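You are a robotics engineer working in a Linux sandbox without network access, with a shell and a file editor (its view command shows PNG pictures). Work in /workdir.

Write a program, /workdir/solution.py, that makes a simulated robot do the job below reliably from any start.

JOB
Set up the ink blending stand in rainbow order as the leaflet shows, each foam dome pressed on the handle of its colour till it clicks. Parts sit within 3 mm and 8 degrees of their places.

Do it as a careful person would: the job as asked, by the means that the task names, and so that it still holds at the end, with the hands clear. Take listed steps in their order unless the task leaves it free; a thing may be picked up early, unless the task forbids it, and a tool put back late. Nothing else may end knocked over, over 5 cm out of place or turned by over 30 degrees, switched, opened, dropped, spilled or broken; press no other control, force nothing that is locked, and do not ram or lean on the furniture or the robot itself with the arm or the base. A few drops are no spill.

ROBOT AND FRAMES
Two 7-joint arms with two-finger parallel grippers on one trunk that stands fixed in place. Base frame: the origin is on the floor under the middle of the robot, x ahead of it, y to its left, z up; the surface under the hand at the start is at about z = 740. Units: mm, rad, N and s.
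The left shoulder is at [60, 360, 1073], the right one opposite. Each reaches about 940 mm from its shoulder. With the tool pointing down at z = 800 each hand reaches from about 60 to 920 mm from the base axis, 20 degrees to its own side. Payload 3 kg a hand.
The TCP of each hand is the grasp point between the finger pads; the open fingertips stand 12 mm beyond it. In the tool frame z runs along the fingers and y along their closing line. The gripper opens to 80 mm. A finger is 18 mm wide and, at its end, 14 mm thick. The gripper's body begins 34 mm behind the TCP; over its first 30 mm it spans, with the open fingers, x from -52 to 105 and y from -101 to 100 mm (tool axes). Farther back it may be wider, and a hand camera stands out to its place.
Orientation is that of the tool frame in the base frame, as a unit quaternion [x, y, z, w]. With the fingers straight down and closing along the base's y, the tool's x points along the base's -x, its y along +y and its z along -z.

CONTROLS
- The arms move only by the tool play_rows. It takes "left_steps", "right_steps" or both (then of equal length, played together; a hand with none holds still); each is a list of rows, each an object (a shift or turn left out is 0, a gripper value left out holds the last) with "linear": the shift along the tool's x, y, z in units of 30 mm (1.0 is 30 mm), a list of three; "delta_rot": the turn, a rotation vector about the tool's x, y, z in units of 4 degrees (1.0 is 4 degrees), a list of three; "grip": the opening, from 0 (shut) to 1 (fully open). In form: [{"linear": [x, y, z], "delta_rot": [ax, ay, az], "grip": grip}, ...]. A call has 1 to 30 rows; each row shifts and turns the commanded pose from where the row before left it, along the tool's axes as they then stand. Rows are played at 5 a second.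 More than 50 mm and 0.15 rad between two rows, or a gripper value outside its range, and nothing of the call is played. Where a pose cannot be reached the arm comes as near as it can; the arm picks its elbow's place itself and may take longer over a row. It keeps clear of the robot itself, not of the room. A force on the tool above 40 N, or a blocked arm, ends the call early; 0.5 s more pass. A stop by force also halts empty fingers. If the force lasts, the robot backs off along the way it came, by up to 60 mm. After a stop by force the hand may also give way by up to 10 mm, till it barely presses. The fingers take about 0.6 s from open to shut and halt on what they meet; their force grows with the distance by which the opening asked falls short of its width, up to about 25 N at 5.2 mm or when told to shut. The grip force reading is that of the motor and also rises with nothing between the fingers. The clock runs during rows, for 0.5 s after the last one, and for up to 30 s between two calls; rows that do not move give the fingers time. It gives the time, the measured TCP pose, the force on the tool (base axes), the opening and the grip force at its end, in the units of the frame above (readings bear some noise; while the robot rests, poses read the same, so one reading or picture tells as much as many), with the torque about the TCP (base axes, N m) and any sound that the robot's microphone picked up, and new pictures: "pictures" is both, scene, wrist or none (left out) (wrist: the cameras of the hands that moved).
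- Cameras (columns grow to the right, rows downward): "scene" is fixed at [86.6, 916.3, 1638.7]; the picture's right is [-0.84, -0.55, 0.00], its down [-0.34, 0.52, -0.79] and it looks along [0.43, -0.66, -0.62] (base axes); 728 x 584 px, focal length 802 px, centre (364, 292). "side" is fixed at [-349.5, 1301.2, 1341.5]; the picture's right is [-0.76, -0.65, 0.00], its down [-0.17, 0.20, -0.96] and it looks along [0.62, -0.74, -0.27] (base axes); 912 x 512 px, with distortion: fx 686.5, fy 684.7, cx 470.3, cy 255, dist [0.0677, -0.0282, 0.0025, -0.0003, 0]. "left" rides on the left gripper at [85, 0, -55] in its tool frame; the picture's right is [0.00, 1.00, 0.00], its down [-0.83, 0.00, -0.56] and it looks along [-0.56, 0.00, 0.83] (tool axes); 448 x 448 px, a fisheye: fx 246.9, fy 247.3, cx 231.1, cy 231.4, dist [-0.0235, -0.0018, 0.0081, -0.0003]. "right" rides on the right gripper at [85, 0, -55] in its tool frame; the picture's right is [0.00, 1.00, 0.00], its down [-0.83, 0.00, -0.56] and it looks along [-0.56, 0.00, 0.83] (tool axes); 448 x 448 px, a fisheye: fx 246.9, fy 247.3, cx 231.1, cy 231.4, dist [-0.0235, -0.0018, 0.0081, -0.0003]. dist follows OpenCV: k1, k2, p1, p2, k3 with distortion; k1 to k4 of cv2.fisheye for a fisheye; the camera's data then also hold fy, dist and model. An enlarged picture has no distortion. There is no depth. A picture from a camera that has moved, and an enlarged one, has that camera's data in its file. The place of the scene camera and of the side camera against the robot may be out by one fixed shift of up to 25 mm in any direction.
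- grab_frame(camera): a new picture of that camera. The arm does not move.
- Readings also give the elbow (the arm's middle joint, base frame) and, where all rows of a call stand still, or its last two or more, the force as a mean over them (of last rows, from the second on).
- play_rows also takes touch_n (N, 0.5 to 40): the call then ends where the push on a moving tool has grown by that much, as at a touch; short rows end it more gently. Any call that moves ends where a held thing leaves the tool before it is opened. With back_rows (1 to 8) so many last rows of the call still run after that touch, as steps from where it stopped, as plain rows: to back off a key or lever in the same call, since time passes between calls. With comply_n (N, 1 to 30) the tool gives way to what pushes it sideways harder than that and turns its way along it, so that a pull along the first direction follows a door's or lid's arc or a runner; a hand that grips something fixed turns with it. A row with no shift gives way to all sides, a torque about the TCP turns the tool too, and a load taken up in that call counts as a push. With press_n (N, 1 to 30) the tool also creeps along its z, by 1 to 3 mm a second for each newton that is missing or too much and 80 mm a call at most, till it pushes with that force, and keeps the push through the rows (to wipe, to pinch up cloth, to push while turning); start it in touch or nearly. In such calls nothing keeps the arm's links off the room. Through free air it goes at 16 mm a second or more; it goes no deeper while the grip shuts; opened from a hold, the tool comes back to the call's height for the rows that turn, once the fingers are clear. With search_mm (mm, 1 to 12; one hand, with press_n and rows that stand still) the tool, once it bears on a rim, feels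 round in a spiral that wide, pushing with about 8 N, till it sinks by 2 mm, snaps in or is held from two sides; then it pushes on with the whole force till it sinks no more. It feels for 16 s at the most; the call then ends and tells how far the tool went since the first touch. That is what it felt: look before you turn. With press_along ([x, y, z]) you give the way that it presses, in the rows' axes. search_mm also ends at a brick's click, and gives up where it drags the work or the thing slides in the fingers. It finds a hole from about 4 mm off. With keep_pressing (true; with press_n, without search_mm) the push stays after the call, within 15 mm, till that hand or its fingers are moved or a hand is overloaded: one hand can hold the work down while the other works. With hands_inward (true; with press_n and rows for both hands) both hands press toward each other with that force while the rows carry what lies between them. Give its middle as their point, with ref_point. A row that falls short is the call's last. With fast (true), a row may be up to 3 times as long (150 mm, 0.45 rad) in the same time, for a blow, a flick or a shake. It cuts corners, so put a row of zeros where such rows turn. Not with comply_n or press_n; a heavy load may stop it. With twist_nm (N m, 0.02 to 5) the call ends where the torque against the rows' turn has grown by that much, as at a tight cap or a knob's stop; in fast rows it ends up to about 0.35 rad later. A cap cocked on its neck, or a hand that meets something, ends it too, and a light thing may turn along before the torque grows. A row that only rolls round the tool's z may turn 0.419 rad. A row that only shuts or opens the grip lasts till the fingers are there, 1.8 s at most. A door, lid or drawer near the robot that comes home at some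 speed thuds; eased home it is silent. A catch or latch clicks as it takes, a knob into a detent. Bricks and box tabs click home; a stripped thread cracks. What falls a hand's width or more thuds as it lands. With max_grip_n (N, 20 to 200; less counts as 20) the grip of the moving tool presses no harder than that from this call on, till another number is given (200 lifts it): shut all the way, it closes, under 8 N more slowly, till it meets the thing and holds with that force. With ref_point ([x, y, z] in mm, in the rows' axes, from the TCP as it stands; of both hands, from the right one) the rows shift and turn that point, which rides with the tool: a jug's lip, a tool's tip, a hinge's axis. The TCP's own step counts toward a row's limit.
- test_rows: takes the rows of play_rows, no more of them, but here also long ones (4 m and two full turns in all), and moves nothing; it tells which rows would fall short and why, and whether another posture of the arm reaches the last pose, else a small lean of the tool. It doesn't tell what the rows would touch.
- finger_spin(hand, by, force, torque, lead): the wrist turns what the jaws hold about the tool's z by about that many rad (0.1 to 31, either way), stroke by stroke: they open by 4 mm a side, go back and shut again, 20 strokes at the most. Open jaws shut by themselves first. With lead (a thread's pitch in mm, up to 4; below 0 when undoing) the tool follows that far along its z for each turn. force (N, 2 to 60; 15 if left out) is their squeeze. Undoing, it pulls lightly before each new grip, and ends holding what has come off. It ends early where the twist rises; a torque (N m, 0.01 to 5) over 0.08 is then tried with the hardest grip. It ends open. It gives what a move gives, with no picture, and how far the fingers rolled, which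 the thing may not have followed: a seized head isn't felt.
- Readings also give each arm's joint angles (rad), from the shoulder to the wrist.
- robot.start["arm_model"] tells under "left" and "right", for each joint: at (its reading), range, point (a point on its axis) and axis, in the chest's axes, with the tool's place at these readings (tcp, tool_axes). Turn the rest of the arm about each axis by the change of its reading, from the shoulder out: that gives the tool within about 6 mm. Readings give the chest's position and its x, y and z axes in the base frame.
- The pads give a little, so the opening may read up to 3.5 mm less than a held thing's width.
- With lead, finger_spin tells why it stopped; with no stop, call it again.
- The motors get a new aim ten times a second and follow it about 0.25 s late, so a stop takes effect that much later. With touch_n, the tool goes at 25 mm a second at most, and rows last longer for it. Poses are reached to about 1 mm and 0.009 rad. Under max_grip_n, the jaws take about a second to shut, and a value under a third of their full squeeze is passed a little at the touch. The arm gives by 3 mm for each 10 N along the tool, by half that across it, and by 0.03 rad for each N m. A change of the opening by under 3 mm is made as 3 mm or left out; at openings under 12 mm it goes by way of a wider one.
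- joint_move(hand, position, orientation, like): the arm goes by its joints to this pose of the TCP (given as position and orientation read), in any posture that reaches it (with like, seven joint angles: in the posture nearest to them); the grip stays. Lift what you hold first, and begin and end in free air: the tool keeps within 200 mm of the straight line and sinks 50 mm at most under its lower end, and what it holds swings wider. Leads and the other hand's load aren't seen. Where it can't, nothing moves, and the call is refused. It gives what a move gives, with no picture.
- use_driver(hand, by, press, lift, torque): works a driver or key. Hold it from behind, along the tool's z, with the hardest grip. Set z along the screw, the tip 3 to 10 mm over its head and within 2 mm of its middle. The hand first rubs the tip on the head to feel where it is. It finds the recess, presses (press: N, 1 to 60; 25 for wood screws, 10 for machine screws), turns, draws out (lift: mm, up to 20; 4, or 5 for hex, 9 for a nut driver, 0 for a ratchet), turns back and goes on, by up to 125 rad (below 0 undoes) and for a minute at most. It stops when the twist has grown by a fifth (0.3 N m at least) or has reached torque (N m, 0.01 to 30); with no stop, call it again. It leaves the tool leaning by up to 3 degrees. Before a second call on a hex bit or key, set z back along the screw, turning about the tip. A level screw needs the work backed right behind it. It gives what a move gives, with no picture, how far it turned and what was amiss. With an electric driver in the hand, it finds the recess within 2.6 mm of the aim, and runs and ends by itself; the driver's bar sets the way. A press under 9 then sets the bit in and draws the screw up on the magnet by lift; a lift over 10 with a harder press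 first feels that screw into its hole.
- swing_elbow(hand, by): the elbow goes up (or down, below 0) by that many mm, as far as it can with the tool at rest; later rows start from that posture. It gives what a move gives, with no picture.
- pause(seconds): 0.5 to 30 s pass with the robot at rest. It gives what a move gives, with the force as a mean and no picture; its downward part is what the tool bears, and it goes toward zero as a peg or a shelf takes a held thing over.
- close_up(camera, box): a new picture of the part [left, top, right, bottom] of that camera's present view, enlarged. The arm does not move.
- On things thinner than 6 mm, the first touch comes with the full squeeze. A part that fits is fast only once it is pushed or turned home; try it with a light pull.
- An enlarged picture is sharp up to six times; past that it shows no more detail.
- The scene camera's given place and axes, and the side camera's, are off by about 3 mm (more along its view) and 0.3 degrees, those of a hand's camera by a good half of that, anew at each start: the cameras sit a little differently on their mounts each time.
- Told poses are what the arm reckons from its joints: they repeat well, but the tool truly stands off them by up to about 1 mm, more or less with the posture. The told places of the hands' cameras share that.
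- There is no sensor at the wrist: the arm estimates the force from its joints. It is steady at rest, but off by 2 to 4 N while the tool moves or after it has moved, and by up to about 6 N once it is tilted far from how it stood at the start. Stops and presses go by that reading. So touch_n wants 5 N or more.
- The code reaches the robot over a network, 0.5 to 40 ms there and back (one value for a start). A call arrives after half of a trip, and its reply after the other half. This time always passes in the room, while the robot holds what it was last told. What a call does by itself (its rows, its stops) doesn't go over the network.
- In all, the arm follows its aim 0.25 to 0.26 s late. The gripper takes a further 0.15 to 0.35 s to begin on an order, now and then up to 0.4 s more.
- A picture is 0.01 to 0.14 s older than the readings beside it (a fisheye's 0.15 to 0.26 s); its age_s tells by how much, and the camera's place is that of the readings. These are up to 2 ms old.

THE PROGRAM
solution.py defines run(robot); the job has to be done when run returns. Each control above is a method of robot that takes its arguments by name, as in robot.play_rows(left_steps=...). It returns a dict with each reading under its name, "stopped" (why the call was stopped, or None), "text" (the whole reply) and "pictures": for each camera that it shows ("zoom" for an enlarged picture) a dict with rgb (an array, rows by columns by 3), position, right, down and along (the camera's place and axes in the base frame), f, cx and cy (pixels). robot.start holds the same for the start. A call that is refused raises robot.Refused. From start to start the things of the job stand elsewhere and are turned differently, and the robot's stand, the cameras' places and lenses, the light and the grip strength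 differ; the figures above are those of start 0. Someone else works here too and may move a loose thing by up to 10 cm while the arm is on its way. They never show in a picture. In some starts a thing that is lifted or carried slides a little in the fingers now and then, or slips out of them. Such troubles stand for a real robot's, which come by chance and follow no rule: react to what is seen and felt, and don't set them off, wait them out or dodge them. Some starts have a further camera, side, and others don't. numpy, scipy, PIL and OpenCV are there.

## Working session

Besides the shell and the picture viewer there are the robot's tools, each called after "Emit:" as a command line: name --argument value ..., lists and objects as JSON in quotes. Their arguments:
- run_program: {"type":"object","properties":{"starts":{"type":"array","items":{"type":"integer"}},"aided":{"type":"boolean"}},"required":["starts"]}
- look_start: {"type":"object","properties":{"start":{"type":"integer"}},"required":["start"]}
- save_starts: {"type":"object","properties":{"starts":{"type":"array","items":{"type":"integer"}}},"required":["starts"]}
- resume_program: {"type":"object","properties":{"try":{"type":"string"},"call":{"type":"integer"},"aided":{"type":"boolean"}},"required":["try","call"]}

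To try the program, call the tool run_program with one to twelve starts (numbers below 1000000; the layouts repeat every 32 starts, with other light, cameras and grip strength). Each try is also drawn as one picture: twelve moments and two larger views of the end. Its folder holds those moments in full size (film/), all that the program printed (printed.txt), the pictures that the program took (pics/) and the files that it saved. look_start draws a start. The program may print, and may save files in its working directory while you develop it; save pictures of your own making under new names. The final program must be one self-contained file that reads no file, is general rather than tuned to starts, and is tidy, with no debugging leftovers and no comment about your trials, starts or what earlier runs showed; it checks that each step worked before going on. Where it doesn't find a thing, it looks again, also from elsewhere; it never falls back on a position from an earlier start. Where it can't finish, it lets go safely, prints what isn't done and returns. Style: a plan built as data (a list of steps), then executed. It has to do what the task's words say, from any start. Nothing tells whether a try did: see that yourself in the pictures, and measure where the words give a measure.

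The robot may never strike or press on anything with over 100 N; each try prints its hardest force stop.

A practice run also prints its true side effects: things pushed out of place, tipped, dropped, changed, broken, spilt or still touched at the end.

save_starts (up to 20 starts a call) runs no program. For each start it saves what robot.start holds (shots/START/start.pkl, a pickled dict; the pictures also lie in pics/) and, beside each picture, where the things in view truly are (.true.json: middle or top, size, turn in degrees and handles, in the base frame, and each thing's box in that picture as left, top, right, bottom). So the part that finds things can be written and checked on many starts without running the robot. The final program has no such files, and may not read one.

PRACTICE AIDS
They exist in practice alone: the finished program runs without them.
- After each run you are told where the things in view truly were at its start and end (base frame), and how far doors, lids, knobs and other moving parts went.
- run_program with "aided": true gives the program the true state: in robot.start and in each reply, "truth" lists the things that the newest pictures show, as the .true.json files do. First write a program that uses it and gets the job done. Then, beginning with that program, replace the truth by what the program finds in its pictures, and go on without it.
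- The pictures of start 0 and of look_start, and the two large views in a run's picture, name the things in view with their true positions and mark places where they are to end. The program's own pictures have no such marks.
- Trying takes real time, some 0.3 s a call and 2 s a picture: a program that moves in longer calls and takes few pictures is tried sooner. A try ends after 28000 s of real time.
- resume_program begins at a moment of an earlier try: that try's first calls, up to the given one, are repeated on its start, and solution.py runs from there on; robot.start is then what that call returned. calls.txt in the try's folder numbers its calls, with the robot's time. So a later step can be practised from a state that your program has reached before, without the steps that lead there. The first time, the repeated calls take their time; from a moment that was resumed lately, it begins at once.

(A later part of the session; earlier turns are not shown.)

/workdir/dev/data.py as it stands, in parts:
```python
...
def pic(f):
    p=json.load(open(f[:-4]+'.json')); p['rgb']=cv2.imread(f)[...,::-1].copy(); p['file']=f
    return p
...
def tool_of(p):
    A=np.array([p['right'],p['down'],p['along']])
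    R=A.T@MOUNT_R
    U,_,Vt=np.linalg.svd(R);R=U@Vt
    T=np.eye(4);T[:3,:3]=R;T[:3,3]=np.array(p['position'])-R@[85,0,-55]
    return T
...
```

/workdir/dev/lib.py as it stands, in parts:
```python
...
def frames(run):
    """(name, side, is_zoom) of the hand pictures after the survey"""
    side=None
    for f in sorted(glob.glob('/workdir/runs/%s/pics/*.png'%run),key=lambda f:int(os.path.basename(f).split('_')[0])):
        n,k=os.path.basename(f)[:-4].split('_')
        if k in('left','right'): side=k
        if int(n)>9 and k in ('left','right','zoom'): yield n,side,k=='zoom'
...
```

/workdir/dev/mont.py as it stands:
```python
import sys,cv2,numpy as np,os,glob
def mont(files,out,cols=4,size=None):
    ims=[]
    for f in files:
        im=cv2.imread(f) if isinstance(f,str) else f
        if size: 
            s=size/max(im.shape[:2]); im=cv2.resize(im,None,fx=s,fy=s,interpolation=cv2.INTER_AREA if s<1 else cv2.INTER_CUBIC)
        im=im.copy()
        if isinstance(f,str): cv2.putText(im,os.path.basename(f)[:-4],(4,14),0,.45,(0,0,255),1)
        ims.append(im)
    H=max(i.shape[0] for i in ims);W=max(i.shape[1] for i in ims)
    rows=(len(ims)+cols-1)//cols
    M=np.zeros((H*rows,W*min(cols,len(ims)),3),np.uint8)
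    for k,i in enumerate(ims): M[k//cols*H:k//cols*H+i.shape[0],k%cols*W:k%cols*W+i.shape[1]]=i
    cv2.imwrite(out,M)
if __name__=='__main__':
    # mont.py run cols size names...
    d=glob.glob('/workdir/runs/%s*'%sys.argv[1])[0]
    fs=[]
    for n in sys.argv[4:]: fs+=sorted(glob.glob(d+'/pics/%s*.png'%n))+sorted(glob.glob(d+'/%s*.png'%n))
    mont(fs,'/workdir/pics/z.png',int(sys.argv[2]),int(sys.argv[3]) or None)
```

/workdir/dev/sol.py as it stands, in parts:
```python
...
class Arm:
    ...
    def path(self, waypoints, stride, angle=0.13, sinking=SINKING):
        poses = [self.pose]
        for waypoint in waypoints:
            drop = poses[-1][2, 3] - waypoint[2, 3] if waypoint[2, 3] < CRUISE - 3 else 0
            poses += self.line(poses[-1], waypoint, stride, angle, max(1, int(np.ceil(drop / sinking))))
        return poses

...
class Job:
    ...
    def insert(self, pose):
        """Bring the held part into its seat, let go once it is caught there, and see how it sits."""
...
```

Emit:
run_program --starts '[1,2,4,6]'

```text
start 1: the program ran to its end; ended at 456 s after 274 calls; force stops 0; side effects: none; picture: runs/015_start1/film.png
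truly, at the start (base frame, mm): blending stand middle [604.0, -223.0, 754.0], turned 176.0 degrees; blending ink middle [775.0, -527.0, 761.0], turned 58.0 degrees; blending handle middle [631.0, 30.0, 783.0], turned 102.0 degrees; blending ink middle [633.0, -550.0, 761.0], turned 36.0 degrees; blending handle middle [741.0, 308.0, 774.0], turned 173.0 degrees; blending ink middle [754.0, -736.0, 752.0], turned 178.0 degrees; blending handle middle [677.0, 188.0, 783.0], turned -90.0 degrees; blending ink middle [679.0, -427.0, 761.0], turned 20.0 degrees; blending handle middle [515.0, -73.0, 774.0], turned -76.0 degrees; blending ink middle [873.0, -700.0, 752.0], turned 129.0 degrees; blending handle middle [650.0, 137.0, 783.0], turned 35.0 degrees; blending ink middle [686.0, -484.0, 761.0], turned -92.0 degrees; blending handle middle [935.0, 139.0, 774.0], turned 156.0 degrees; foam dome middle [526.0, -427.0, 751.0], turned -51.0 degrees; foam dome middle [578.0, -87.0, 751.0], turned -109.0 degrees; foam dome middle [611.0, -394.0, 760.0], turned -27.0 degrees
truly, at the end (base frame, mm): blending stand middle [604.0, -223.0, 754.0], turned 176.0 degrees; blending ink middle [736.0, -199.0, 762.0], turned -4.0 degrees; blending handle middle [631.0, 30.0, 783.0], turned 102.0 degrees; blending ink middle [633.0, -550.0, 761.0], turned 36.0 degrees; blending handle middle [741.0, 308.0, 774.0], turned 173.0 degrees; blending ink middle [754.0, -736.0, 752.0], turned 178.0 degrees; blending handle middle [677.0, 188.0, 783.0], turned -90.0 degrees; blending ink middle [427.0, -373.0, 752.0], turned 2.0 degrees; blending handle middle [515.0, -73.0, 774.0], turned -76.0 degrees; blending ink middle [873.0, -700.0, 752.0], turned 129.0 degrees; blending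 handle middle [650.0, 137.0, 783.0], turned 35.0 degrees; blending ink middle [686.0, -484.0, 761.0], turned -92.0 degrees; blending handle middle [935.0, 139.0, 774.0], turned 156.0 degrees; foam dome middle [526.0, -427.0, 751.0], turned -51.0 degrees; foam dome middle [578.0, -87.0, 751.0], turned -109.0 degrees; foam dome middle [611.0, -394.0, 760.0], turned -27.0 degrees
57.0] tilt 28 roll 104 bend 41 o0
    hold [9.8, -0.3, 15.3] [8.0, -0.3, 16.5] axis [-37.3, 0.2] was [2.8, -0.2, 16.1] sup 0.99 w 35.8
    ! t 404.6 stopped in row 5 (left hand): the force on the tool changed by as much as was asked {} [1.6, 0.3, -1.4]
green ink  t 407.5 real 701
Setback: the left arm did not get there: out of reach
green ink  t 410.4 real 705
Setback: the left arm did not get there: out of reach
green ink  t 411.4 real 707
Setback: the left arm did not get there: out of reach
blue ink  t 412.4 real 708
Setback: the left arm did not get there: out of reach
blue ink  t 416.8 real 717
Setback: the left arm did not get there: out of reach
blue ink  t 422.0 real 727
Setback: the left arm did not get there: out of reach
blue ink  t 426.2 real 736
Setback: the left arm did not get there: out of reach
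blue ink  t 430.6 real 745
Setback: the left arm did not get there: out of reach
blue ink  t 435.9 real 756
Setback: the left arm did not get there: out of reach
red handle  t 440.8 real 765
Setback: the left arm did not get there: out of reach
red handle  t 441.9 real 767
Setback: the left arm did not get there: out of reach
red handle  t 443.1 real 769
Setback: the left arm did not get there: out of reach
red handle  t 444.2 real 771
Setback: the left arm did not get there: out of reach
red handle  t 445.4 real 773
Setback: the left arm did not get there: out of reach
red handle  t 446.5 real 775
Setback: the left arm did not get there: out of reach
green handle  t 447.7 real 777
Setback: the left arm did not get there: out of reach
green handle  t 448.8 real 779
Setback: the left arm did not get there: out of reach
green handle  t 450.0 real 780
Setback: the left arm did not get there: out of reach
green handle  t 451.2 real 782
Setback: the left arm did not get there: out of reach
green handle  t 452.4 real 785
Setback: the left arm did not get there: out of reach
green handle  t 453.6 real 787
Setback: the left arm did not get there: out of reach
    out of reach: left c0.0 [651.0, -118.0, 915.0] tilt 0 roll 20 bend 63 o0
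    out of reach: left c0.0 [606.0, -153.0, 915.0] tilt 0 roll -3 bend 61 o0
    out of reach: left c0.0 [509.0, -147.0, 915.0] tilt 0 roll -4 bend 51 o0
Setback: the left arm did not get there: out of reach
Not done: orange ink, yellow ink, green ink, blue ink, purple ink, red handle, orange handle, yellow handle, green handle, blue handle, purple handle, red dome, orange dome, yellow dome, green dome, blue dome, purple dome

start 2: the program ran to its end; ended at 808 s after 548 calls; force stops 0; side effects: none; picture: runs/015_start2/film.png
truly, at the start (base frame, mm): blending stand middle [573.0, -84.0, 754.0], turned -10.0 degrees; blending ink middle [702.0, -255.0, 752.0], turned -128.0 degrees; blending handle middle [605.0, 109.0, 783.0], turned 110.0 degrees; blending ink middle [673.0, -522.0, 761.0], turned -90.0 degrees; blending handle middle [793.0, 302.0, 774.0], turned 151.0 degrees; blending ink middle [559.0, -559.0, 761.0], turned -136.0 degrees; blending handle middle [677.0, 238.0, 783.0], turned -90.0 degrees; blending ink middle [688.0, -380.0, 761.0], turned -91.0 degrees; blending handle middle [740.0, 21.0, 754.0], turned -168.0 degrees; blending ink middle [726.0, -582.0, 757.0], turned 51.0 degrees; blending handle middle [622.0, 168.0, 783.0], turned -107.0 degrees; blending ink middle [673.0, -450.0, 761.0], turned -92.0 degrees; blending handle middle [907.0, 166.0, 774.0], turned -89.0 degrees; foam dome middle [599.0, -456.0, 760.0], turned -8.0 degrees; foam dome middle [653.0, 295.0, 757.0], turned 71.0 degrees; foam dome middle [520.0, -465.0, 751.0], turned -123.0 degrees
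truly, at the end (base frame, mm): blending stand middle [574.0, -81.0, 754.0], turned -9.0 degrees; blending ink middle [440.0, -94.0, 762.0], turned 171.0 degrees; blending handle middle [451.0, -26.0, 782.0], turned 112.0 degrees; blending ink middle [673.0, -522.0, 761.0], turned -90.0 degrees; blending handle middle [793.0, 302.0, 774.0], turned 151.0 degrees; blending ink middle [559.0, -559.0, 761.0], turned -136.0 degrees; blending handle middle [677.0, 238.0, 783.0], turned -90.0 degrees; blending ink middle [594.0, -120.0, 762.0], turned -99.0 degrees; blending handle middle [605.0, -52.0, 782.0], turned -150.0 degrees; blending ink middle [645.0, -129.0, 762.0], turned 80.0 degrees; blending handle middle [622.0, 168.0, 783.0], turned -107.0 degrees; blending ink middle [673.0, -450.0, 761.0], turned -92.0 degrees; blending handle middle [907.0, 166.0, 774.0], turned -89.0 degrees; foam dome middle [451.0, -26.0, 822.0], turned 45.0 degrees; foam dome middle [653.0, 295.0, 757.0], turned 71.0 degrees; foam dome middle [520.0, -465.0, 751.0], turned -123.0 degrees
ll -128 bend 14 o43 direct
    seen red dome [542.1, -294.6, 740.8] tilt 0.2 sup 1.0 moved 0.4
    shut 24.5 14.6 at [0.3, 0.0, -0.5]
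    hold [0.5, 0.0, 14.2] [0.4, 0.0, 14.3] axis [-0.9, 1.8] was [0.1, -0.4, 14.0] sup 1.0 w 24.5
    place seatings right c0.4 [452.0, -26.0, 824.0] tilt 1 roll -124 bend 22 o0
    place seatings right c0.1 [450.0, -26.0, 824.0] tilt 1 roll -124 bend 22 o0
    hold [0.3, 0.3, 14.2] [0.4, 0.3, 14.1] axis [-1.0, 1.1] was [0.4, 0.0, 14.3] sup 1.0 w 24.5
    handle [[0.0, -0.8, -1.0], [1.1, -1.4, 61.0]] sup 0.97
    place seatings right c0.1 [450.0, -27.0, 825.0] tilt 1 roll -124 bend 23 o0
    down nudge 0.0 [0.4, 0.1, 0.7] F [-0.6, 0.8, 5.1] click False w 30.8
    result red dome True [-1.3, 2.4, 2.6] tilt 1.8 sup 1.0
    place seatings right c0.1 [451.0, -28.0, 845.0] tilt 0 roll -124 bend 28 o0
    ! t 671.7  {'heard': 'snap'} [-1.1, 1.3, 13.1]
    pressed 15 [452.8, -27.5, 844.5] [-1.1, 1.3, 13.1] True
green dome  t 673.4 real 1192
    grasp left c2.3 [562.0, 296.0, 761.0] tilt 17 roll -56 bend 13 o43 direct
    seen green dome [561.6, 286.2, 749.1] tilt 45.1 sup 1.0 moved 3.7
    grasp left c2.9 [563.0, 297.0, 762.0] tilt 35 roll -57 bend 23 o43 direct
    seen green dome [563.0, 288.9, 747.3] tilt 26.6 sup 1.0 moved 3.5
    grasp left c1.4 [563.0, 295.0, 760.0] tilt 26 roll -40 bend 15 o43 direct
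    seen green dome [563.2, 289.1, 747.1] tilt 26.1 sup 1.0 moved 0.4
    shut 24.5 17.0 at [0.1, 0.0, -0.1]
    hold [0.6, -0.1, 13.2] [0.0, -0.1, 13.6] axis [-0.5, 1.5] was [0.1, 0.0, 14.4] sup 1.0 w 24.5
    place seatings left c1.0 [605.0, -52.0, 824.0] tilt 1 roll -32 bend 40 o0
    ! t 704.9  {'heard': 'thud'} [0.9, 0.0, 0.4]
DROPPED green dome [605.2, -51.9, 886.3]
Setback: dropped
    hold [2.1, 16.6, 22.4] [0.6, 17.9, 23.6] axis [-0.1, -4.6] was [0.0, -0.1, 13.6] sup 0.0 w 0.0
Setback: the green dome has left the fingers
green dome  t 707.5 real 1321
Setback: the green dome is not to be seen
green dome  t 749.7 real 1388
Setback: the green dome is not to be seen
    result red ink True [0.2, -0.7, 2.2] tilt 0.4 sup 1.0
    result red dome True [-0.9, 1.5, 1.4] tilt 0.6 sup 1.0
    result green ink True [-0.3, -1.8, 2.8] tilt 0.1 sup 0.97
    result green handle True [0.4, 2.7, -1.9] tilt 1.2 sup 0.93
    result blue ink True [0.0, -0.6, 1.5] tilt 0.5 sup 1.0
Not done: orange ink, yellow ink, purple ink, orange handle, yellow handle, blue handle, purple handle, orange dome, yellow dome, green dome, blue dome, purple dome

start 4: the program ran to its end; ended at 1072 s after 671 calls; force stops 0; side effects: none; picture: runs/015_start4/film.png
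truly, at the start (base frame, mm): blending stand middle [595.0, -233.0, 754.0], turned -25.0 degrees; blending ink middle [761.0, -485.0, 761.0], turned 134.0 degrees; blending handle middle [664.0, 5.0, 783.0], turned -93.0 degrees; blending ink middle [712.0, -614.0, 761.0], turned -153.0 degrees; blending handle middle [855.0, 14.0, 774.0], turned 90.0 degrees; blending ink middle [723.0, -723.0, 752.0], turned 69.0 degrees; blending handle middle [671.0, 140.0, 783.0], turned -93.0 degrees; blending ink middle [643.0, -456.0, 761.0], turned 149.0 degrees; blending handle middle [706.0, 239.0, 774.0], turned -54.0 degrees; blending ink middle [785.0, -404.0, 752.0], turned 17.0 degrees; blending handle middle [624.0, 147.0, 783.0], turned 88.0 degrees; blending ink middle [619.0, -553.0, 761.0], turned -70.0 degrees; blending handle middle [763.0, 166.0, 783.0], turned 30.0 degrees; foam dome middle [544.0, -448.0, 757.0], turned -75.0 degrees; foam dome middle [540.0, 176.0, 757.0], turned -9.0 degrees; foam dome middle [548.0, -537.0, 758.0], turned -12.0 degrees
truly, at the end (base frame, mm): blending stand middle [597.0, -230.0, 754.0], turned -24.0 degrees; blending ink middle [465.0, -208.0, 762.0], turned -24.0 degrees; blending handle middle [492.0, -146.0, 782.0], turned -99.0 degrees; blending ink middle [712.0, -614.0, 761.0], turned -153.0 degrees; blending handle middle [855.0, 14.0, 774.0], turned 90.0 degrees; blending ink middle [723.0, -723.0, 752.0], turned 69.0 degrees; blending handle middle [671.0, 141.0, 783.0], turned -92.0 degrees; blending ink middle [607.0, -272.0, 762.0], turned 156.0 degrees; blending handle middle [634.0, -210.0, 782.0], turned -2.0 degrees; blending ink middle [654.0, -294.0, 762.0], turned -24.0 degrees; blending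 handle middle [624.0, 147.0, 783.0], turned 88.0 degrees; blending ink middle [619.0, -553.0, 761.0], turned -70.0 degrees; blending handle middle [763.0, 166.0, 783.0], turned 30.0 degrees; foam dome middle [492.0, -146.0, 822.0], turned -58.0 degrees; foam dome middle [540.0, 176.0, 757.0], turned -9.0 degrees; foam dome middle [548.0, -537.0, 758.0], turned -12.0 degrees
end 45 o43 direct
    seen red dome [520.7, -193.4, 768.6] tilt 1.0 sup 1.0 moved 2.0
    grasp left c0.0 [521.0, -193.0, 783.0] tilt 0 roll 66 bend 45 o43 direct
    seen red dome [520.4, -193.8, 768.6] tilt 0.2 sup 1.0 moved 0.4
    shut 25.1 9.9 at [-0.5, 0.6, -0.3]
    hold [-0.3, 0.1, 14.3] [-0.6, 0.1, 14.5] axis [-0.3, -0.1] was [-0.8, -0.2, 14.2] sup 1.0 w 24.9
    place seatings left c0.3 [491.0, -146.0, 825.0] tilt 0 roll 70 bend 40 o0
    place seatings left c0.0 [492.0, -146.0, 824.0] tilt 0 roll 70 bend 40 o0
    hold [0.3, -0.0, 14.3] [-0.3, -0.0, 14.6] axis [-0.4, -0.2] was [-0.6, 0.1, 14.5] sup 1.0 w 24.9
    handle [[-0.5, 0.1, 0.0], [0.8, -0.2, 62.0]] sup 0.93
    place seatings left c0.0 [492.0, -146.0, 824.0] tilt 0 roll 70 bend 40 o0
    down nudge 0.0 [-0.5, -0.9, 1.9] F [-1.6, -2.5, 5.3] click False w 30.5
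    result red dome True [-0.7, -0.5, 2.3] tilt 0.5 sup 1.0
    place seatings left c0.1 [493.0, -147.0, 844.0] tilt 0 roll 70 bend 43 o0
    ! t 946.0  {'heard': 'snap'} [-1.7, -0.5, 14.3]
    pressed 15 [493.5, -148.1, 844.9] [-1.7, -0.5, 14.3] True
green dome  t 947.7 real 1652
    grasp right c1.2 [568.0, -32.0, 764.0] tilt 9 roll 57 bend 26 o43 direct
    seen green dome [567.9, -33.6, 749.8] tilt 0.9 sup 1.0 moved 1.8
    grasp right c0.7 [568.0, -34.0, 764.0] tilt 0 roll 57 bend 28 o43 direct
    seen green dome [567.9, -33.5, 749.5] tilt 0.2 sup 1.0 moved 0.3
    shut 24.8 11.0 at [0.3, 0.3, 0.3]
    hold [-0.5, 0.3, 14.8] [-0.1, 0.3, 14.5] axis [-0.2, 0.2] was [0.0, 0.3, 14.8] sup 1.0 w 24.8
    place seatings right c0.5 [635.0, -209.0, 823.0] tilt 0 roll 50 bend 33 o0
    ! t 974.7  {'heard': 'thud'} [-0.8, -1.8, -0.3]
DROPPED green dome [608.2, -138.7, 878.8]
Setback: dropped
    hold [-1.2, -4.1, 20.3] [-0.2, -4.9, 19.6] axis [-1.2, 24.4] was [-0.1, 0.3, 14.5] sup 0.0 w 0.0
Setback: the green dome has left the fingers
green dome  t 977.3 real 1701
Setback: the green dome is not to be seen
green dome  t 1015.4 real 1763
Setback: the green dome is not to be seen
    result red ink True [0.4, -0.2, 2.8] tilt 1.0 sup 1.0
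    result red dome True [-0.3, -1.2, 2.4] tilt 0.6 sup 1.0
    result green ink True [-0.4, -0.9, 2.8] tilt 0.4 sup 0.95
    result green handle True [0.3, 1.8, -1.4] tilt 0.7 sup 0.97
    result blue ink True [-0.0, -0.3, 0.7] tilt 0.9 sup 1.0
Not done: orange ink, yellow ink, purple ink, orange handle, yellow handle, blue handle, purple handle, orange dome, yellow dome, green dome, blue dome, purple dome

start 6: the program ran to its end; ended at 1046 s after 674 calls; force stops 0; side effects: none; picture: runs/015_start6/film.png
truly, at the start (base frame, mm): blending stand middle [623.0, -102.0, 754.0], turned 12.0 degrees; blending ink middle [839.0, -500.0, 757.0], turned 85.0 degrees; blending handle middle [741.0, 173.0, 783.0], turned -85.0 degrees; blending ink middle [723.0, -472.0, 761.0], turned -90.0 degrees; blending handle middle [694.0, 387.0, 754.0], turned -28.0 degrees; blending ink middle [699.0, -586.0, 752.0], turned -18.0 degrees; blending handle middle [729.0, 308.0, 783.0], turned -85.0 degrees; blending ink middle [697.0, -312.0, 761.0], turned -132.0 degrees; blending handle middle [858.0, 346.0, 754.0], turned 131.0 degrees; blending ink middle [549.0, -511.0, 752.0], turned 113.0 degrees; blending handle middle [735.0, 240.0, 783.0], turned -85.0 degrees; blending ink middle [722.0, -378.0, 761.0], turned -47.0 degrees; blending handle middle [827.0, 261.0, 783.0], turned -148.0 degrees; foam dome middle [592.0, -432.0, 756.0], turned -97.0 degrees; foam dome middle [798.0, 44.0, 751.0], turned -139.0 degrees; foam dome middle [630.0, -338.0, 760.0], turned 58.0 degrees
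truly, at the end (base frame, mm): blending stand middle [623.0, -102.0, 754.0], turned 12.0 degrees; blending ink middle [496.0, -300.0, 758.0], turned -142.0 degrees; blending handle middle [488.0, -96.0, 782.0], turned 39.0 degrees; blending ink middle [723.0, -472.0, 761.0], turned -90.0 degrees; blending handle middle [694.0, 387.0, 754.0], turned -28.0 degrees; blending ink middle [699.0, -586.0, 752.0], turned -18.0 degrees; blending handle middle [729.0, 308.0, 783.0], turned -85.0 degrees; blending ink middle [655.0, -130.0, 762.0], turned 102.0 degrees; blending handle middle [641.0, -62.0, 782.0], turned 40.0 degrees; blending ink middle [706.0, -119.0, 762.0], turned 102.0 degrees; blending handle middle [735.0, 240.0, 783.0], turned -85.0 degrees; blending ink middle [722.0, -378.0, 761.0], turned -47.0 degrees; blending handle middle [827.0, 261.0, 783.0], turned -148.0 degrees; foam dome middle [373.0, 32.0, 755.0], turned 100.0 degrees; foam dome middle [798.0, 44.0, 751.0], turned -139.0 degrees; foam dome middle [651.0, -310.0, 760.0], turned -4.0 degrees
9.4, -0.4, -2.6] axis [-51.7, 0.9] was [9.9, 0.3, -2.4] sup 0.0 w 24.4
Setback: the red dome is not in the fingers as it should be
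red dome  t 900.7 real 1620
    grasp left c9.1 [377.0, -203.0, 761.0] tilt 14 roll -48 bend 33 o43
    seen red dome [379.7, -205.3, 761.0] tilt 153.8 sup 0.0 moved 8.0
    studied red dome [392.0, -196.0, 765.0] 3 sup 0.83 ([366.4, -213.2, 751.1], [0.15, 0.23, -0.96])
    grasp left c10.9 [367.0, -212.0, 758.0] tilt 20 roll -6 bend 10 o43
    seen red dome [365.6, -213.0, 761.9] tilt 163.2 sup 0.95 moved 3.0
    grasp left c10.1 [368.0, -209.0, 757.0] tilt 19 roll -6 bend 12 o43
    seen red dome [365.4, -212.9, 761.9] tilt 163.0 sup 1.0 moved 0.3
    shut 24.6 9.1 at [0.1, 0.0, 0.2]
    hold [-5.5, -0.7, -2.6] [-5.8, -0.7, -2.4] axis [34.1, -0.5] was [-5.9, -0.1, -2.5] sup 1.0 w 24.1
    place standings None
    place layings left c2.2 [381.0, 39.0, 759.0] tilt 53 roll 110 bend 61 o0
    hold [-5.6, -0.6, -2.4] [-7.2, -0.6, -1.3] axis [34.1, -0.4] was [-5.8, -0.7, -2.4] sup 1.0 w 24.1
green dome  t 975.8 real 1761
    grasp right c1.3 [692.0, 35.0, 756.0] tilt 7 roll -41 bend 35 o43 direct
    seen green dome [690.6, 34.0, 740.4] tilt 0.6 sup 1.0 moved 3.5
    grasp left c0.5 [691.0, 34.0, 755.0] tilt 0 roll 18 bend 41 o43 direct
    seen green dome [690.0, 36.6, 740.2] tilt 0.4 sup 1.0 moved 2.7
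    grasp left c0.0 [690.0, 37.0, 755.0] tilt 0 roll 18 bend 41 o43 direct
    seen green dome [689.6, 36.6, 740.1] tilt 0.3 sup 1.0 moved 0.4
    shut 24.3 9.7 at [-0.2, 0.1, -0.2]
    hold [-0.8, -0.7, 15.4] [-0.5, -0.7, 15.2] axis [0.3, -0.6] was [-0.3, 0.2, 14.3] sup 1.0 w 24.3
    place seatings left c0.1 [643.0, -62.0, 824.0] tilt 0 roll 18 bend 49 o0
    ! t 1012.0  {'heard': 'thud'} [3.2, 0.8, -0.4]
DROPPED green dome [641.7, -61.3, 887.4]
Setback: dropped
    hold [0.8, -60.4, 23.3] [-0.1, -61.5, 24.0] axis [0.6, 41.1] was [-0.5, -0.7, 15.2] sup 0.0 w 0.0
Setback: the green dome has left the fingers
green dome  t 1014.8 real 1824
    seen green dome [666.4, -24.6, 751.6] tilt 28.9 sup 0.0 moved 13.3
    result red handle True [-0.1, 1.0, -0.3] tilt 0.8 sup 1.0
    result green ink True [-0.8, -0.3, 0.8] tilt 0.1 sup 1.0
    result green handle True [0.6, 1.2, -0.7] tilt 0.8 sup 0.74
    result blue ink True [-0.9, -0.1, 0.7] tilt 0.5 sup 0.94
Not done: red ink, orange ink, yellow ink, purple ink, orange handle, yellow handle, blue handle, purple handle, red dome, orange dome, yellow dome, green dome, blue dome, purple dome
```

```bash
cd /workdir; cat > dev/brief.sh <<'E'
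#!/bin/bash
# brief log: only what is out of the ordinary
grep -v "place seatings \(left\|right\)\|direct$\|^    shut\|^    handle\|^    pressed\|snap'\|changed by as much" runs/$1*/printed.txt | awk '!(/^    seen/ && $(NF-2)>0.8 && $(NF-4)<5) && !(/^    hold/ && $(NF-2)>0.7) && !(/^    result/ && /True/) && !(/down nudge 0.0/)' | sed 's/^    /  /; s/ real [0-9]*//; s/  */ /g' | cut -c1-${2:-130}
E
chmod +x dev/brief.sh; dev/brief.sh 015_start1 | head -90
```

```text
red ink t 10.7
DROPPED red ink [709.7, -279.3, 836.8]
Setback: dropped
 hold [0.8, -1.5, 33.8] [1.0, -1.5, 33.7] axis [-2.2, -0.9] was [-0.1, 0.3, 27.2] sup 0.1 w 0.0
Setback: the red ink has left the fingers
red ink t 42.2
 studied red ink [716.0, -339.0, 751.0] 3 sup 0.83 ([714.3, -339.4, 752.8], [-0.09, -0.05, -0.99])
 grasp right c14.4 [718.0, -343.0, 763.0] tilt 31 roll 81 bend 76 o48
 seen red ink [714.6, -341.3, 764.5] tilt 178.8 sup 1.0 moved 2.6
 grasp right c12.7 [719.0, -347.0, 765.0] tilt 31 roll 82 bend 70 o48
 seen red ink [714.9, -340.3, 764.6] tilt 179.4 sup 0.92 moved 1.0
 place standings None
 place layings right c1.9 [438.0, -490.0, 772.0] tilt 41 roll -15 bend 63 o0
red ink t 94.4
 grasp right c9.1 [425.0, -492.0, 761.0] tilt 6 roll -15 bend 13 o48
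 seen red ink [447.6, -487.8, 757.4] tilt 89.7 sup 1.0 moved 11.7
 grasp right c8.3 [436.0, -490.0, 760.0] tilt 6 roll -15 bend 15 o48
 seen red ink [447.3, -488.1, 758.0] tilt 89.8 sup 1.0 moved 0.7
 place standings None
 place layings right c0.2 [425.0, -492.0, 760.0] tilt 6 roll -15 bend 13 o0
red ink t 124.7
 grasp right c8.3 [424.0, -492.0, 761.0] tilt 5 roll -15 bend 13 o48
 seen red ink [436.3, -489.6, 757.6] tilt 89.9 sup 0.92 moved 0.7
 grasp right c8.3 [425.0, -492.0, 761.0] tilt 6 roll -15 bend 13 o48
 seen red ink [435.9, -489.8, 758.1] tilt 89.8 sup 1.0 moved 0.6
 ! t 140.0 stopped in row 6 (right hand): the held thing left the tool {} [0.4, -0.8, -0.4]
Setback: the right arm did not get there: stopped in row 6 (right hand): the held thing left the tool; the commanded pose is now t
 hold [-7.5, 4.9, 4.9] [-7.5, 4.9, 4.9] axis [47.3, -2.4] was [-11.9, 0.4, 1.4] sup 0.27 w 0.0
Setback: the red ink has left the fingers
red ink t 141.7
 studied red ink [467.0, -482.0, 753.0] 3 sup 0.63 ([466.7, -482.5, 752.9], [0.0, -0.01, 1.0])
green ink t 188.1
 hold [15.3, -0.3, 28.4] [15.3, -0.3, 28.4] axis [-44.0, -0.1] was [-0.4, 0.0, 26.6] sup 0.62 w 35.2
 place seatings None
 place standings None
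 place layings None
Setback: there is no place for the green ink as it is held
 hold [14.1, -0.3, 29.9] [14.9, -0.3, 29.4] axis [-44.0, -0.3] was [15.3, -0.3, 28.4] sup 0.7 w 35.2
 place standings None
 place layings None
Setback: there is no place for the green ink as it is held
 place standings None
 place layings right c4.0 [430.0, 55.0, 774.0] tilt 40 roll 107 bend -22 o0
 hold [13.4, 0.9, 24.5] [13.4, 0.9, 24.5] axis [-51.3, 1.5] was [13.8, -1.2, 32.0] sup 0.62 w 35.2
Setback: the green ink has slid in the fingers
 hold [0.4, 0.3, 26.2] [0.4, 0.3, 26.2] axis [-2.2, -0.0] was [13.4, 0.9, 24.5] sup 0.68 w 35.2
 place standings right c0.9 [401.0, -60.0, 766.0] tilt 2 roll 89 bend 15 o0
 ! t 230.7 stopped in row 18 (right hand): the held thing left the tool {} [0.4, -0.6, 0.9]
Setback: the right arm did not get there: stopped in row 18 (right hand): the held thing left the tool; the commanded pose is now 
green ink t 242.3
 seen green ink [677.5, -426.9, 749.1] tilt 1.8 sup 0.0 moved 0.0
 studied green ink [405.0, -63.0, 754.0] 3 sup 0.65 ([404.4, -62.2, 752.7], [0.07, -0.05, -1.0])
 grasp left c11.9 [404.0, -64.0, 759.0] tilt 52 roll -10 bend 74 o48
 seen green ink [404.4, -63.1, 763.4] tilt 179.7 sup 1.0 moved 2.1
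 grasp left c11.7 [404.0, -65.0, 759.0] tilt 54 roll -11 bend 80 o48
 seen green ink [404.4, -63.4, 763.7] tilt 179.6 sup 1.0 moved 0.4
 place standings None
 place layings left c1.9 [452.0, 64.0, 761.0] tilt 35 roll -50 bend 30 o0
green ink t 329.8
 grasp left c9.2 [444.0, 55.0, 763.0] tilt 54 roll -49 bend 33 o48
 seen green ink [457.7, 67.9, 758.2] tilt 96.9 sup 1.0 moved 1.1
 grasp right c9.0 [449.0, 59.0, 760.0] tilt 7 roll -46 bend 13 o48
 seen green ink [456.5, 68.5, 757.4] tilt 89.5 sup 0.59 moved 1.5
 studied green ink [448.0, 60.0, 760.0] 3 sup 0.74 ([448.0, 58.5, 758.5], [0.69, 0.72, 0.0])
 grasp left c9.2 [453.0, 64.0, 764.0] tilt 53 roll 128 bend 48 o48
 seen green ink [441.8, 52.1, 755.1] tilt 81.6 sup 1.0 moved 4.6
 grasp left c7.6 [452.0, 62.0, 759.0] tilt 51 roll 128 bend 45 o48
 seen green ink [441.8, 52.2, 755.2] tilt 80.3 sup 1.0 moved 0.2
 place standings left c2.1 [419.0, -372.0, 757.0] tilt 28 roll 104 bend 41 o0
green ink t 407.5
Setback: the left arm did not get there: out of reach
green ink t 410.4
Setback: the left arm did not get there: out of reach
green ink t 411.4
Setback: the left arm did not get there: out of reach
blue ink t 412.4
Setback: the left arm did not get there: out of reach
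blue ink t 416.8
Setback: the left arm did not get there: out of reach
blue ink t 422.0
Setback: the left arm did not get there: out of reach
blue ink t 426.2
Setback: the left arm did not get there: out of reach
blue ink t 430.6
Setback: the left arm did not get there: out of reach
blue ink t 435.9
Setback: the left arm did not get there: out of reach
red handle t 440.8
Setback: the left arm did not get there: out of reach
red handle t 441.9
```

```bash
cd /workdir && F='grep -v "^Setback: dropped\|left the fingers\|sup 0.[0-3][0-9]* w 0.0\|thud\|place standings None"'; echo ==2; dev/brief.sh 015_start2 118 | eval $F | head -70; echo ==4;  dev/brief.sh 015_start4 118 | eval $F | head -100
```

```text
==2
red ink t 10.9
DROPPED red ink [475.4, -119.1, 837.9]
red ink t 43.7
 studied red ink [500.0, -200.0, 765.0] 3 sup 0.92 ([492.7, -193.3, 757.6], [-0.92, 0.39, -0.01])
 grasp right c8.8 [493.0, -193.0, 761.0] tilt 0 roll 90 bend 12 o48
 seen red ink [503.3, -198.0, 757.0] tilt 90.5 sup 1.0 moved 0.9
 grasp right c8.0 [492.0, -193.0, 760.0] tilt 0 roll 91 bend 12 o48
 seen red ink [503.4, -198.1, 758.1] tilt 91.9 sup 1.0 moved 1.1
 place layings right c0.9 [448.0, 156.0, 761.0] tilt 3 roll 104 bend 27 o0
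Setback: the red ink has slid in the fingers
 place layings right c0.6 [451.0, -229.0, 779.0] tilt 4 roll 104 bend 13 o0
red ink t 102.5
 grasp left c9.6 [446.0, -228.0, 761.0] tilt 35 roll 90 bend 2 o48
 seen red ink [458.5, -233.2, 757.8] tilt 89.3 sup 1.0 moved 3.3
 grasp left c8.7 [445.0, -230.0, 760.0] tilt 35 roll 89 bend 2 o48
 seen red ink [460.0, -233.2, 755.1] tilt 83.4 sup 1.0 moved 3.1
 place standings left c3.3 [352.0, 84.0, 759.0] tilt 54 roll 78 bend 75 o0
red ink t 145.3
green ink t 180.7
 hold [-0.1, 0.2, 27.5] [-0.2, 0.2, 27.5] axis [0.6, -0.2] was [0.1, -0.1, 28.2] sup 0.7 w 35.0
DROPPED green ink [592.7, -123.1, 841.5]
green ink t 201.2
 studied green ink [571.0, -114.0, 769.0] 3 sup 0.89 ([570.8, -114.1, 769.5], [-0.02, 0.0, 1.0])
blue ink t 251.5
 seen blue ink [725.5, -580.1, 745.8] tilt 13.7 sup 0.98 moved 3.7
 grasp right c5.7 [726.0, -583.0, 760.0] tilt 9 roll 25 bend 51 o48
 seen blue ink [725.1, -579.9, 745.3] tilt 13.7 sup 1.0 moved 0.7
 grasp right c6.0 [726.0, -583.0, 760.0] tilt 8 roll 26 bend 55 o48
 seen blue ink [725.4, -579.7, 745.5] tilt 13.7 sup 1.0 moved 0.4
 grasp right c9.6 [725.0, -583.0, 760.0] tilt 13 roll 35 bend 49 o52
 seen blue ink [725.6, -580.1, 745.4] tilt 13.7 sup 1.0 moved 0.5
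 place standings right c0.9 [472.0, -228.0, 755.0] tilt 0 roll 20 bend 10 o0
blue ink t 301.1
DROPPED blue ink [551.3, -183.5, 831.5]
blue ink t 316.9
 studied blue ink [516.0, -219.0, 754.0] 3 sup 0.95 ([517.5, -218.6, 751.1], [0.0, -0.01, 1.0])
red handle t 359.4
 seen red handle [605.5, 108.9, 748.4] tilt 0.4 sup 0.77 moved 1.2
DROPPED red handle [451.1, -27.7, 883.1]
red handle t 379.0
green handle t 413.2
 grasp right c8.2 [738.0, -3.0, 762.0] tilt 21 roll 17 bend 28 o43
 seen green handle [740.0, 54.9, 748.9] tilt 83.5 sup 0.91 moved 0.8
 grasp right c9.0 [739.0, -1.0, 758.0] tilt 5 roll 17 bend 45 o43
 seen green handle [740.2, 55.0, 749.4] tilt 83.6 sup 0.85 moved 0.6
 hold [-56.4, 0.3, 8.1] [-56.2, 0.4, 8.0] axis [57.0, -0.1] was [-56.1, -0.1, 8.4] sup 0.66 w 30.4
 place layings right c0.9 [447.0, 206.0, 759.0] tilt 1 roll -14 bend 40 o0
 hold [-56.6, -0.5, 8.3] [-56.3, -0.5, 8.1] axis [57.0, 0.3] was [-56.2, 0.4, 8.0] sup 0.67 w 30.4
green handle t 455.8
 grasp right c7.6 [449.0, 229.0, 756.0] tilt 23 roll -15 bend 9 o31
 seen green handle [451.4, 261.4, 749.3] tilt 83.2 sup 0.92 moved 0.6
 grasp right c6.9 [450.0, 228.0, 756.0] tilt 23 roll -14 bend 9 o31
 seen green handle [451.0, 261.5, 749.5] tilt 83.1 sup 0.8 moved 0.5
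 place standings right c2.2 [473.0, -227.0, 774.0] tilt 60 roll -12 bend 88 o0
green handle t 491.1
DROPPED green handle [603.9, -51.9, 869.5]
green handle t 519.7
 seen green handle [605.9, -43.0, 771.1] tilt 73.7 sup 0.91 moved 8.4
 grasp right c7.5 [598.0, -97.0, 790.0] tilt 13 roll 9 bend 19 o43
 seen green handle [605.9, -43.5, 772.4] tilt 73.6 sup 0.94 moved 1.4
 grasp right c6.6 [598.0, -98.0, 791.0] tilt 13 roll 9 bend 19 o43
 seen green handle [606.1, -43.5, 772.1] tilt 73.6 sup 0.84 moved 0.3
 place standings right c2.2 [473.0, -225.0, 798.0] tilt 60 roll 8 bend 81 o0
green handle t 565.7
red dome t 602.4
DROPPED red dome [518.7, -221.4, 871.5]
red dome t 629.2
 grasp right c11.7 [544.0, -296.0, 755.0] tilt 4 roll -128 bend 15 o48
green dome t 673.4
 seen green dome [561.6, 286.2, 749.1] tilt 45.1 sup 1.0 moved 3.7
==4
red ink t 10.8
DROPPED red ink [630.0, -391.7, 828.2]
red ink t 45.6
 studied red ink [679.0, -378.0, 751.0] 3 sup 0.83 ([677.5, -378.3, 753.0], [-0.02, -0.02, -1.0])
 grasp right c14.3 [672.0, -383.0, 766.0] tilt 28 roll -5 bend -4 o48
 seen red ink [677.1, -378.2, 764.9] tilt 177.9 sup 1.0 moved 0.6
 grasp right c15.4 [682.0, -374.0, 767.0] tilt 45 roll -4 bend 93 o48
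 seen red ink [677.9, -378.1, 764.6] tilt 178.9 sup 1.0 moved 0.8
 grasp right c16.5 [674.0, -381.0, 767.0] tilt 31 roll -4 bend -5 o48
 seen red ink [676.6, -378.5, 764.5] tilt 176.9 sup 1.0 moved 1.4
 grasp right c15.9 [676.0, -379.0, 764.0] tilt 33 roll -4 bend -7 o48
 seen red ink [677.8, -378.5, 764.6] tilt 179.7 sup 0.99 moved 1.3
 place layings right c2.8 [456.0, 10.0, 762.0] tilt 57 roll -16 bend 100 o0
red ink t 119.0
 grasp left c9.3 [446.0, -19.0, 763.0] tilt 54 roll -19 bend 73 o48
 seen red ink [452.4, -4.6, 757.1] tilt 88.7 sup 0.68 moved 4.3
 studied red ink [448.0, -16.0, 765.0] 3 sup 0.69 ([448.5, -15.4, 759.2], [-0.33, -0.94, 0.03])
 grasp left c9.0 [448.0, -18.0, 764.0] tilt 58 roll -19 bend 77 o48
 seen red ink [451.9, -5.7, 755.4] tilt 82.5 sup 1.0 moved 3.9
 grasp left c7.6 [447.0, -19.0, 759.0] tilt 52 roll -19 bend 71 o48
 seen red ink [451.9, -6.2, 755.0] tilt 82.1 sup 1.0 moved 0.7
 place standings left c2.1 [447.0, -14.0, 756.0] tilt 26 roll -26 bend 10 o0
red ink t 201.2
 seen red ink [447.7, -11.3, 740.0] tilt 0.1 sup 0.0 moved 0.0
 studied red ink [377.0, -1.0, 752.0] 3 sup 0.75 ([376.2, -1.5, 753.5], [0.01, 0.01, 1.0])
green ink t 266.0
DROPPED green ink [604.3, -274.0, 838.4]
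green ink t 293.0
 studied green ink [603.0, -273.0, 762.0] 3 sup 0.84 ([601.4, -272.5, 766.7], [0.25, -0.14, 0.96])
 seen green ink [597.4, -271.8, 755.0] tilt 17.6 sup 0.93 moved 1.3
 seen green ink [597.1, -271.5, 754.6] tilt 17.2 sup 0.8 moved 0.6
 hold [-4.5, 0.3, 29.2] [-4.7, 0.3, 29.3] axis [8.7, -0.6] was [-5.2, 0.7, 28.9] sup 0.66 w 35.1
blue ink t 345.0
DROPPED blue ink [662.1, -314.3, 840.8]
blue ink t 364.4
 studied blue ink [708.0, -416.0, 765.0] 3 sup 0.74 ([698.4, -413.3, 763.1], [0.94, 0.34, 0.04])
 grasp right c13.3 [698.0, -413.0, 766.0] tilt 15 roll -19 bend 8 o52
 seen blue ink [688.4, -417.4, 761.8] tilt 92.2 sup 0.89 moved 1.6
 grasp right c14.4 [700.0, -412.0, 764.0] tilt 16 roll -9 bend 48 o54
 seen blue ink [689.4, -416.8, 759.9] tilt 85.3 sup 0.68 moved 2.2
 grasp right c12.7 [700.0, -412.0, 764.0] tilt 4 roll -14 bend 26 o52
 seen blue ink [687.5, -418.5, 763.4] tilt 90.0 sup 0.69 moved 4.3
 grasp right c14.5 [699.0, -414.0, 766.0] tilt 6 roll 1 bend 28 o58
 seen blue ink [688.1, -418.0, 762.6] tilt 90.5 sup 1.0 moved 1.1
 place layings None
Setback: there is no place for the blue ink as it is held
 place layings None
Setback: there is no place for the blue ink as it is held
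 place layings None
Setback: there is no place for the blue ink as it is held
 place layings None
Setback: there is no place for the blue ink as it is held
blue ink t 467.0
 grasp right c15.0 [708.0, -409.0, 761.0] tilt 12 roll -8 bend 44 o52
 seen blue ink [696.1, -413.2, 770.1] tilt 151.7 sup 0.6 moved 11.4
 studied blue ink [708.0, -404.0, 765.0] 3 sup 0.75 ([698.6, -414.2, 763.7], [0.91, 0.41, -0.09])
 grasp right c12.8 [698.0, -414.0, 767.0] tilt 3 roll -15 bend 29 o52
 seen blue ink [689.1, -418.3, 763.5] tilt 98.6 sup 0.91 moved 2.1
 grasp right c12.2 [700.0, -413.0, 765.0] tilt 2 roll -13 bend 35 o52
 seen blue ink [688.6, -419.6, 764.5] tilt 97.6 sup 1.0 moved 1.6
 place layings right c1.6 [353.0, -301.0, 759.0] tilt 22 roll 106 bend 29 o0
blue ink t 537.0
 grasp left c9.3 [350.0, -299.0, 760.0] tilt 36 roll 92 bend 6 o48
 seen blue ink [360.4, -304.0, 758.2] tilt 89.2 sup 0.59 moved 2.9
 out of reach: right c0.0 [299.0, -252.0, 915.0] tilt 0 roll -112 bend 38 o0
 out of reach: right c0.0 [311.0, -359.0, 915.0] tilt 0 roll 11 bend 39 o0
 studied blue ink [350.0, -301.0, 758.0] 1 sup 0.82 ([349.1, -299.8, 758.7], [0.95, -0.33, 0.01])
 grasp right c8.9 [351.0, -300.0, 761.0] tilt 35 roll 104 bend 43 o48
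 seen blue ink [338.0, -295.6, 758.8] tilt 89.6 sup 1.0 moved 0.5
 grasp right c8.1 [351.0, -300.0, 761.0] tilt 35 roll 104 bend 43 o48
 seen blue ink [338.7, -295.3, 759.3] tilt 90.2 sup 1.0 moved 0.9
 place standings right c2.9 [353.0, -297.0, 757.0] tilt 52 roll 8 bend 55 o0
blue ink t 598.8
 stand [1.7, 2.2, 0.3] sup 0.94
red handle t 631.0
DROPPED red handle [547.9, -96.7, 864.2]
red handle t 652.6
green handle t 690.9
DROPPED green handle [675.0, 114.4, 895.5]
green handle t 713.6
 studied green handle [701.0, 182.0, 756.0] 3 sup 0.88 ([699.6, 180.6, 761.8], [0.18, -0.91, 0.36])
 grasp left c10.5 [697.0, 201.0, 763.0] tilt 11 roll -21 bend 40 o31
 seen green handle [694.0, 207.6, 745.7] tilt 67.8 sup 0.92 moved 5.7
 grasp left c11.9 [697.0, 198.0, 760.0] tilt 23 roll -20 bend 33 o31
 seen green handle [694.0, 208.7, 746.6] tilt 65.7 sup 0.82 moved 1.4
 place layings left c1.0 [454.0, 7.0, 757.0] tilt 9 roll -20 bend 14 o0
 ! t 764.3 stopped in row 12 (left hand): the held thing left the tool {} [1.1, -0.5, 0.9]
Setback: the left arm did not get there: stopped in row 12 (left hand): the held thing left the tool; the commanded po
green handle t 765.8
 grasp right c7.7 [353.0, 280.0, 762.0] tilt 27 roll 42 bend 50 o43
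 seen green handle [403.0, 254.7, 748.5] tilt 82.0 sup 0.9 moved 2.9
 grasp right c6.8 [353.0, 282.0, 759.0] tilt 28 roll 41 bend 51 o43
 seen green handle [403.3, 254.7, 748.6] tilt 81.8 sup 0.88 moved 0.3
 place standings right c2.1 [472.0, -350.0, 799.0] tilt 55 roll 39 bend 31 o0
green handle t 821.2
red dome t 848.8
 seen red dome [548.3, -448.2, 747.1] tilt 22.8 sup 1.0 moved 4.4
 seen red dome [549.6, -447.5, 747.3] tilt 25.7 sup 1.0 moved 1.5
 seen red dome [552.1, -448.9, 747.7] tilt 40.2 sup 1.0 moved 2.8
 seen red dome [549.2, -448.0, 746.7] tilt 22.9 sup 1.0 moved 3.1
```

```bash
cd /workdir && cat > dev/w3.py <<'E'
"""the pictures of each study in a run: triples of consecutive zooms at cruise height"""
import sys; sys.path.insert(0,'/workdir/dev')
from lib import *
def studies(run):
    out=[];cur=[]
    for n,s,z in frames(run):
        p=pic(glob.glob('/workdir/runs/%s/pics/%s_*.png'%(run,n))[0]); T=tool_of(p)
        if z and abs(T[2,3]-915)<3 and T[2,2]<-.999: cur.append((n,T))
        else:
            if len(cur)>=3: out.append(cur)
            cur=[]
    return out
if __name__=='__main__':
    fs=[]
    for run in sys.argv[1:]:
        for c in studies(run):
            print(run,[n for n,_ in c]); fs+=[glob.glob('/workdir/runs/%s/pics/%s_*.png'%(run,n))[0] for n,_ in c[:3]]
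    mont(fs,'/workdir/pics/z.png',9,170)
E
python3 dev/w3.py 015_start1 015_start2 015_start4 015_start6
```

```text
015_start1 ['036', '039', '043']
015_start1 ['115', '119', '122']
015_start1 ['207', '210', '213']
015_start1 ['259', '262', '265']
015_start2 ['037', '041', '044']
015_start2 ['161', '165', '168']
015_start2 ['253', '257', '260']
015_start4 ['039', '043', '046']
015_start4 ['098', '102', '105']
015_start4 ['144', '148', '151']
015_start4 ['209', '212', '216']
015_start4 ['271', '274', '277']
015_start4 ['317', '320', '323']
015_start4 ['489', '492', '495']
015_start6 ['036', '040', '043']
015_start6 ['369', '372', '375']
015_start6 ['529', '532', '536']
015_start6 ['647', '651', '654']
```

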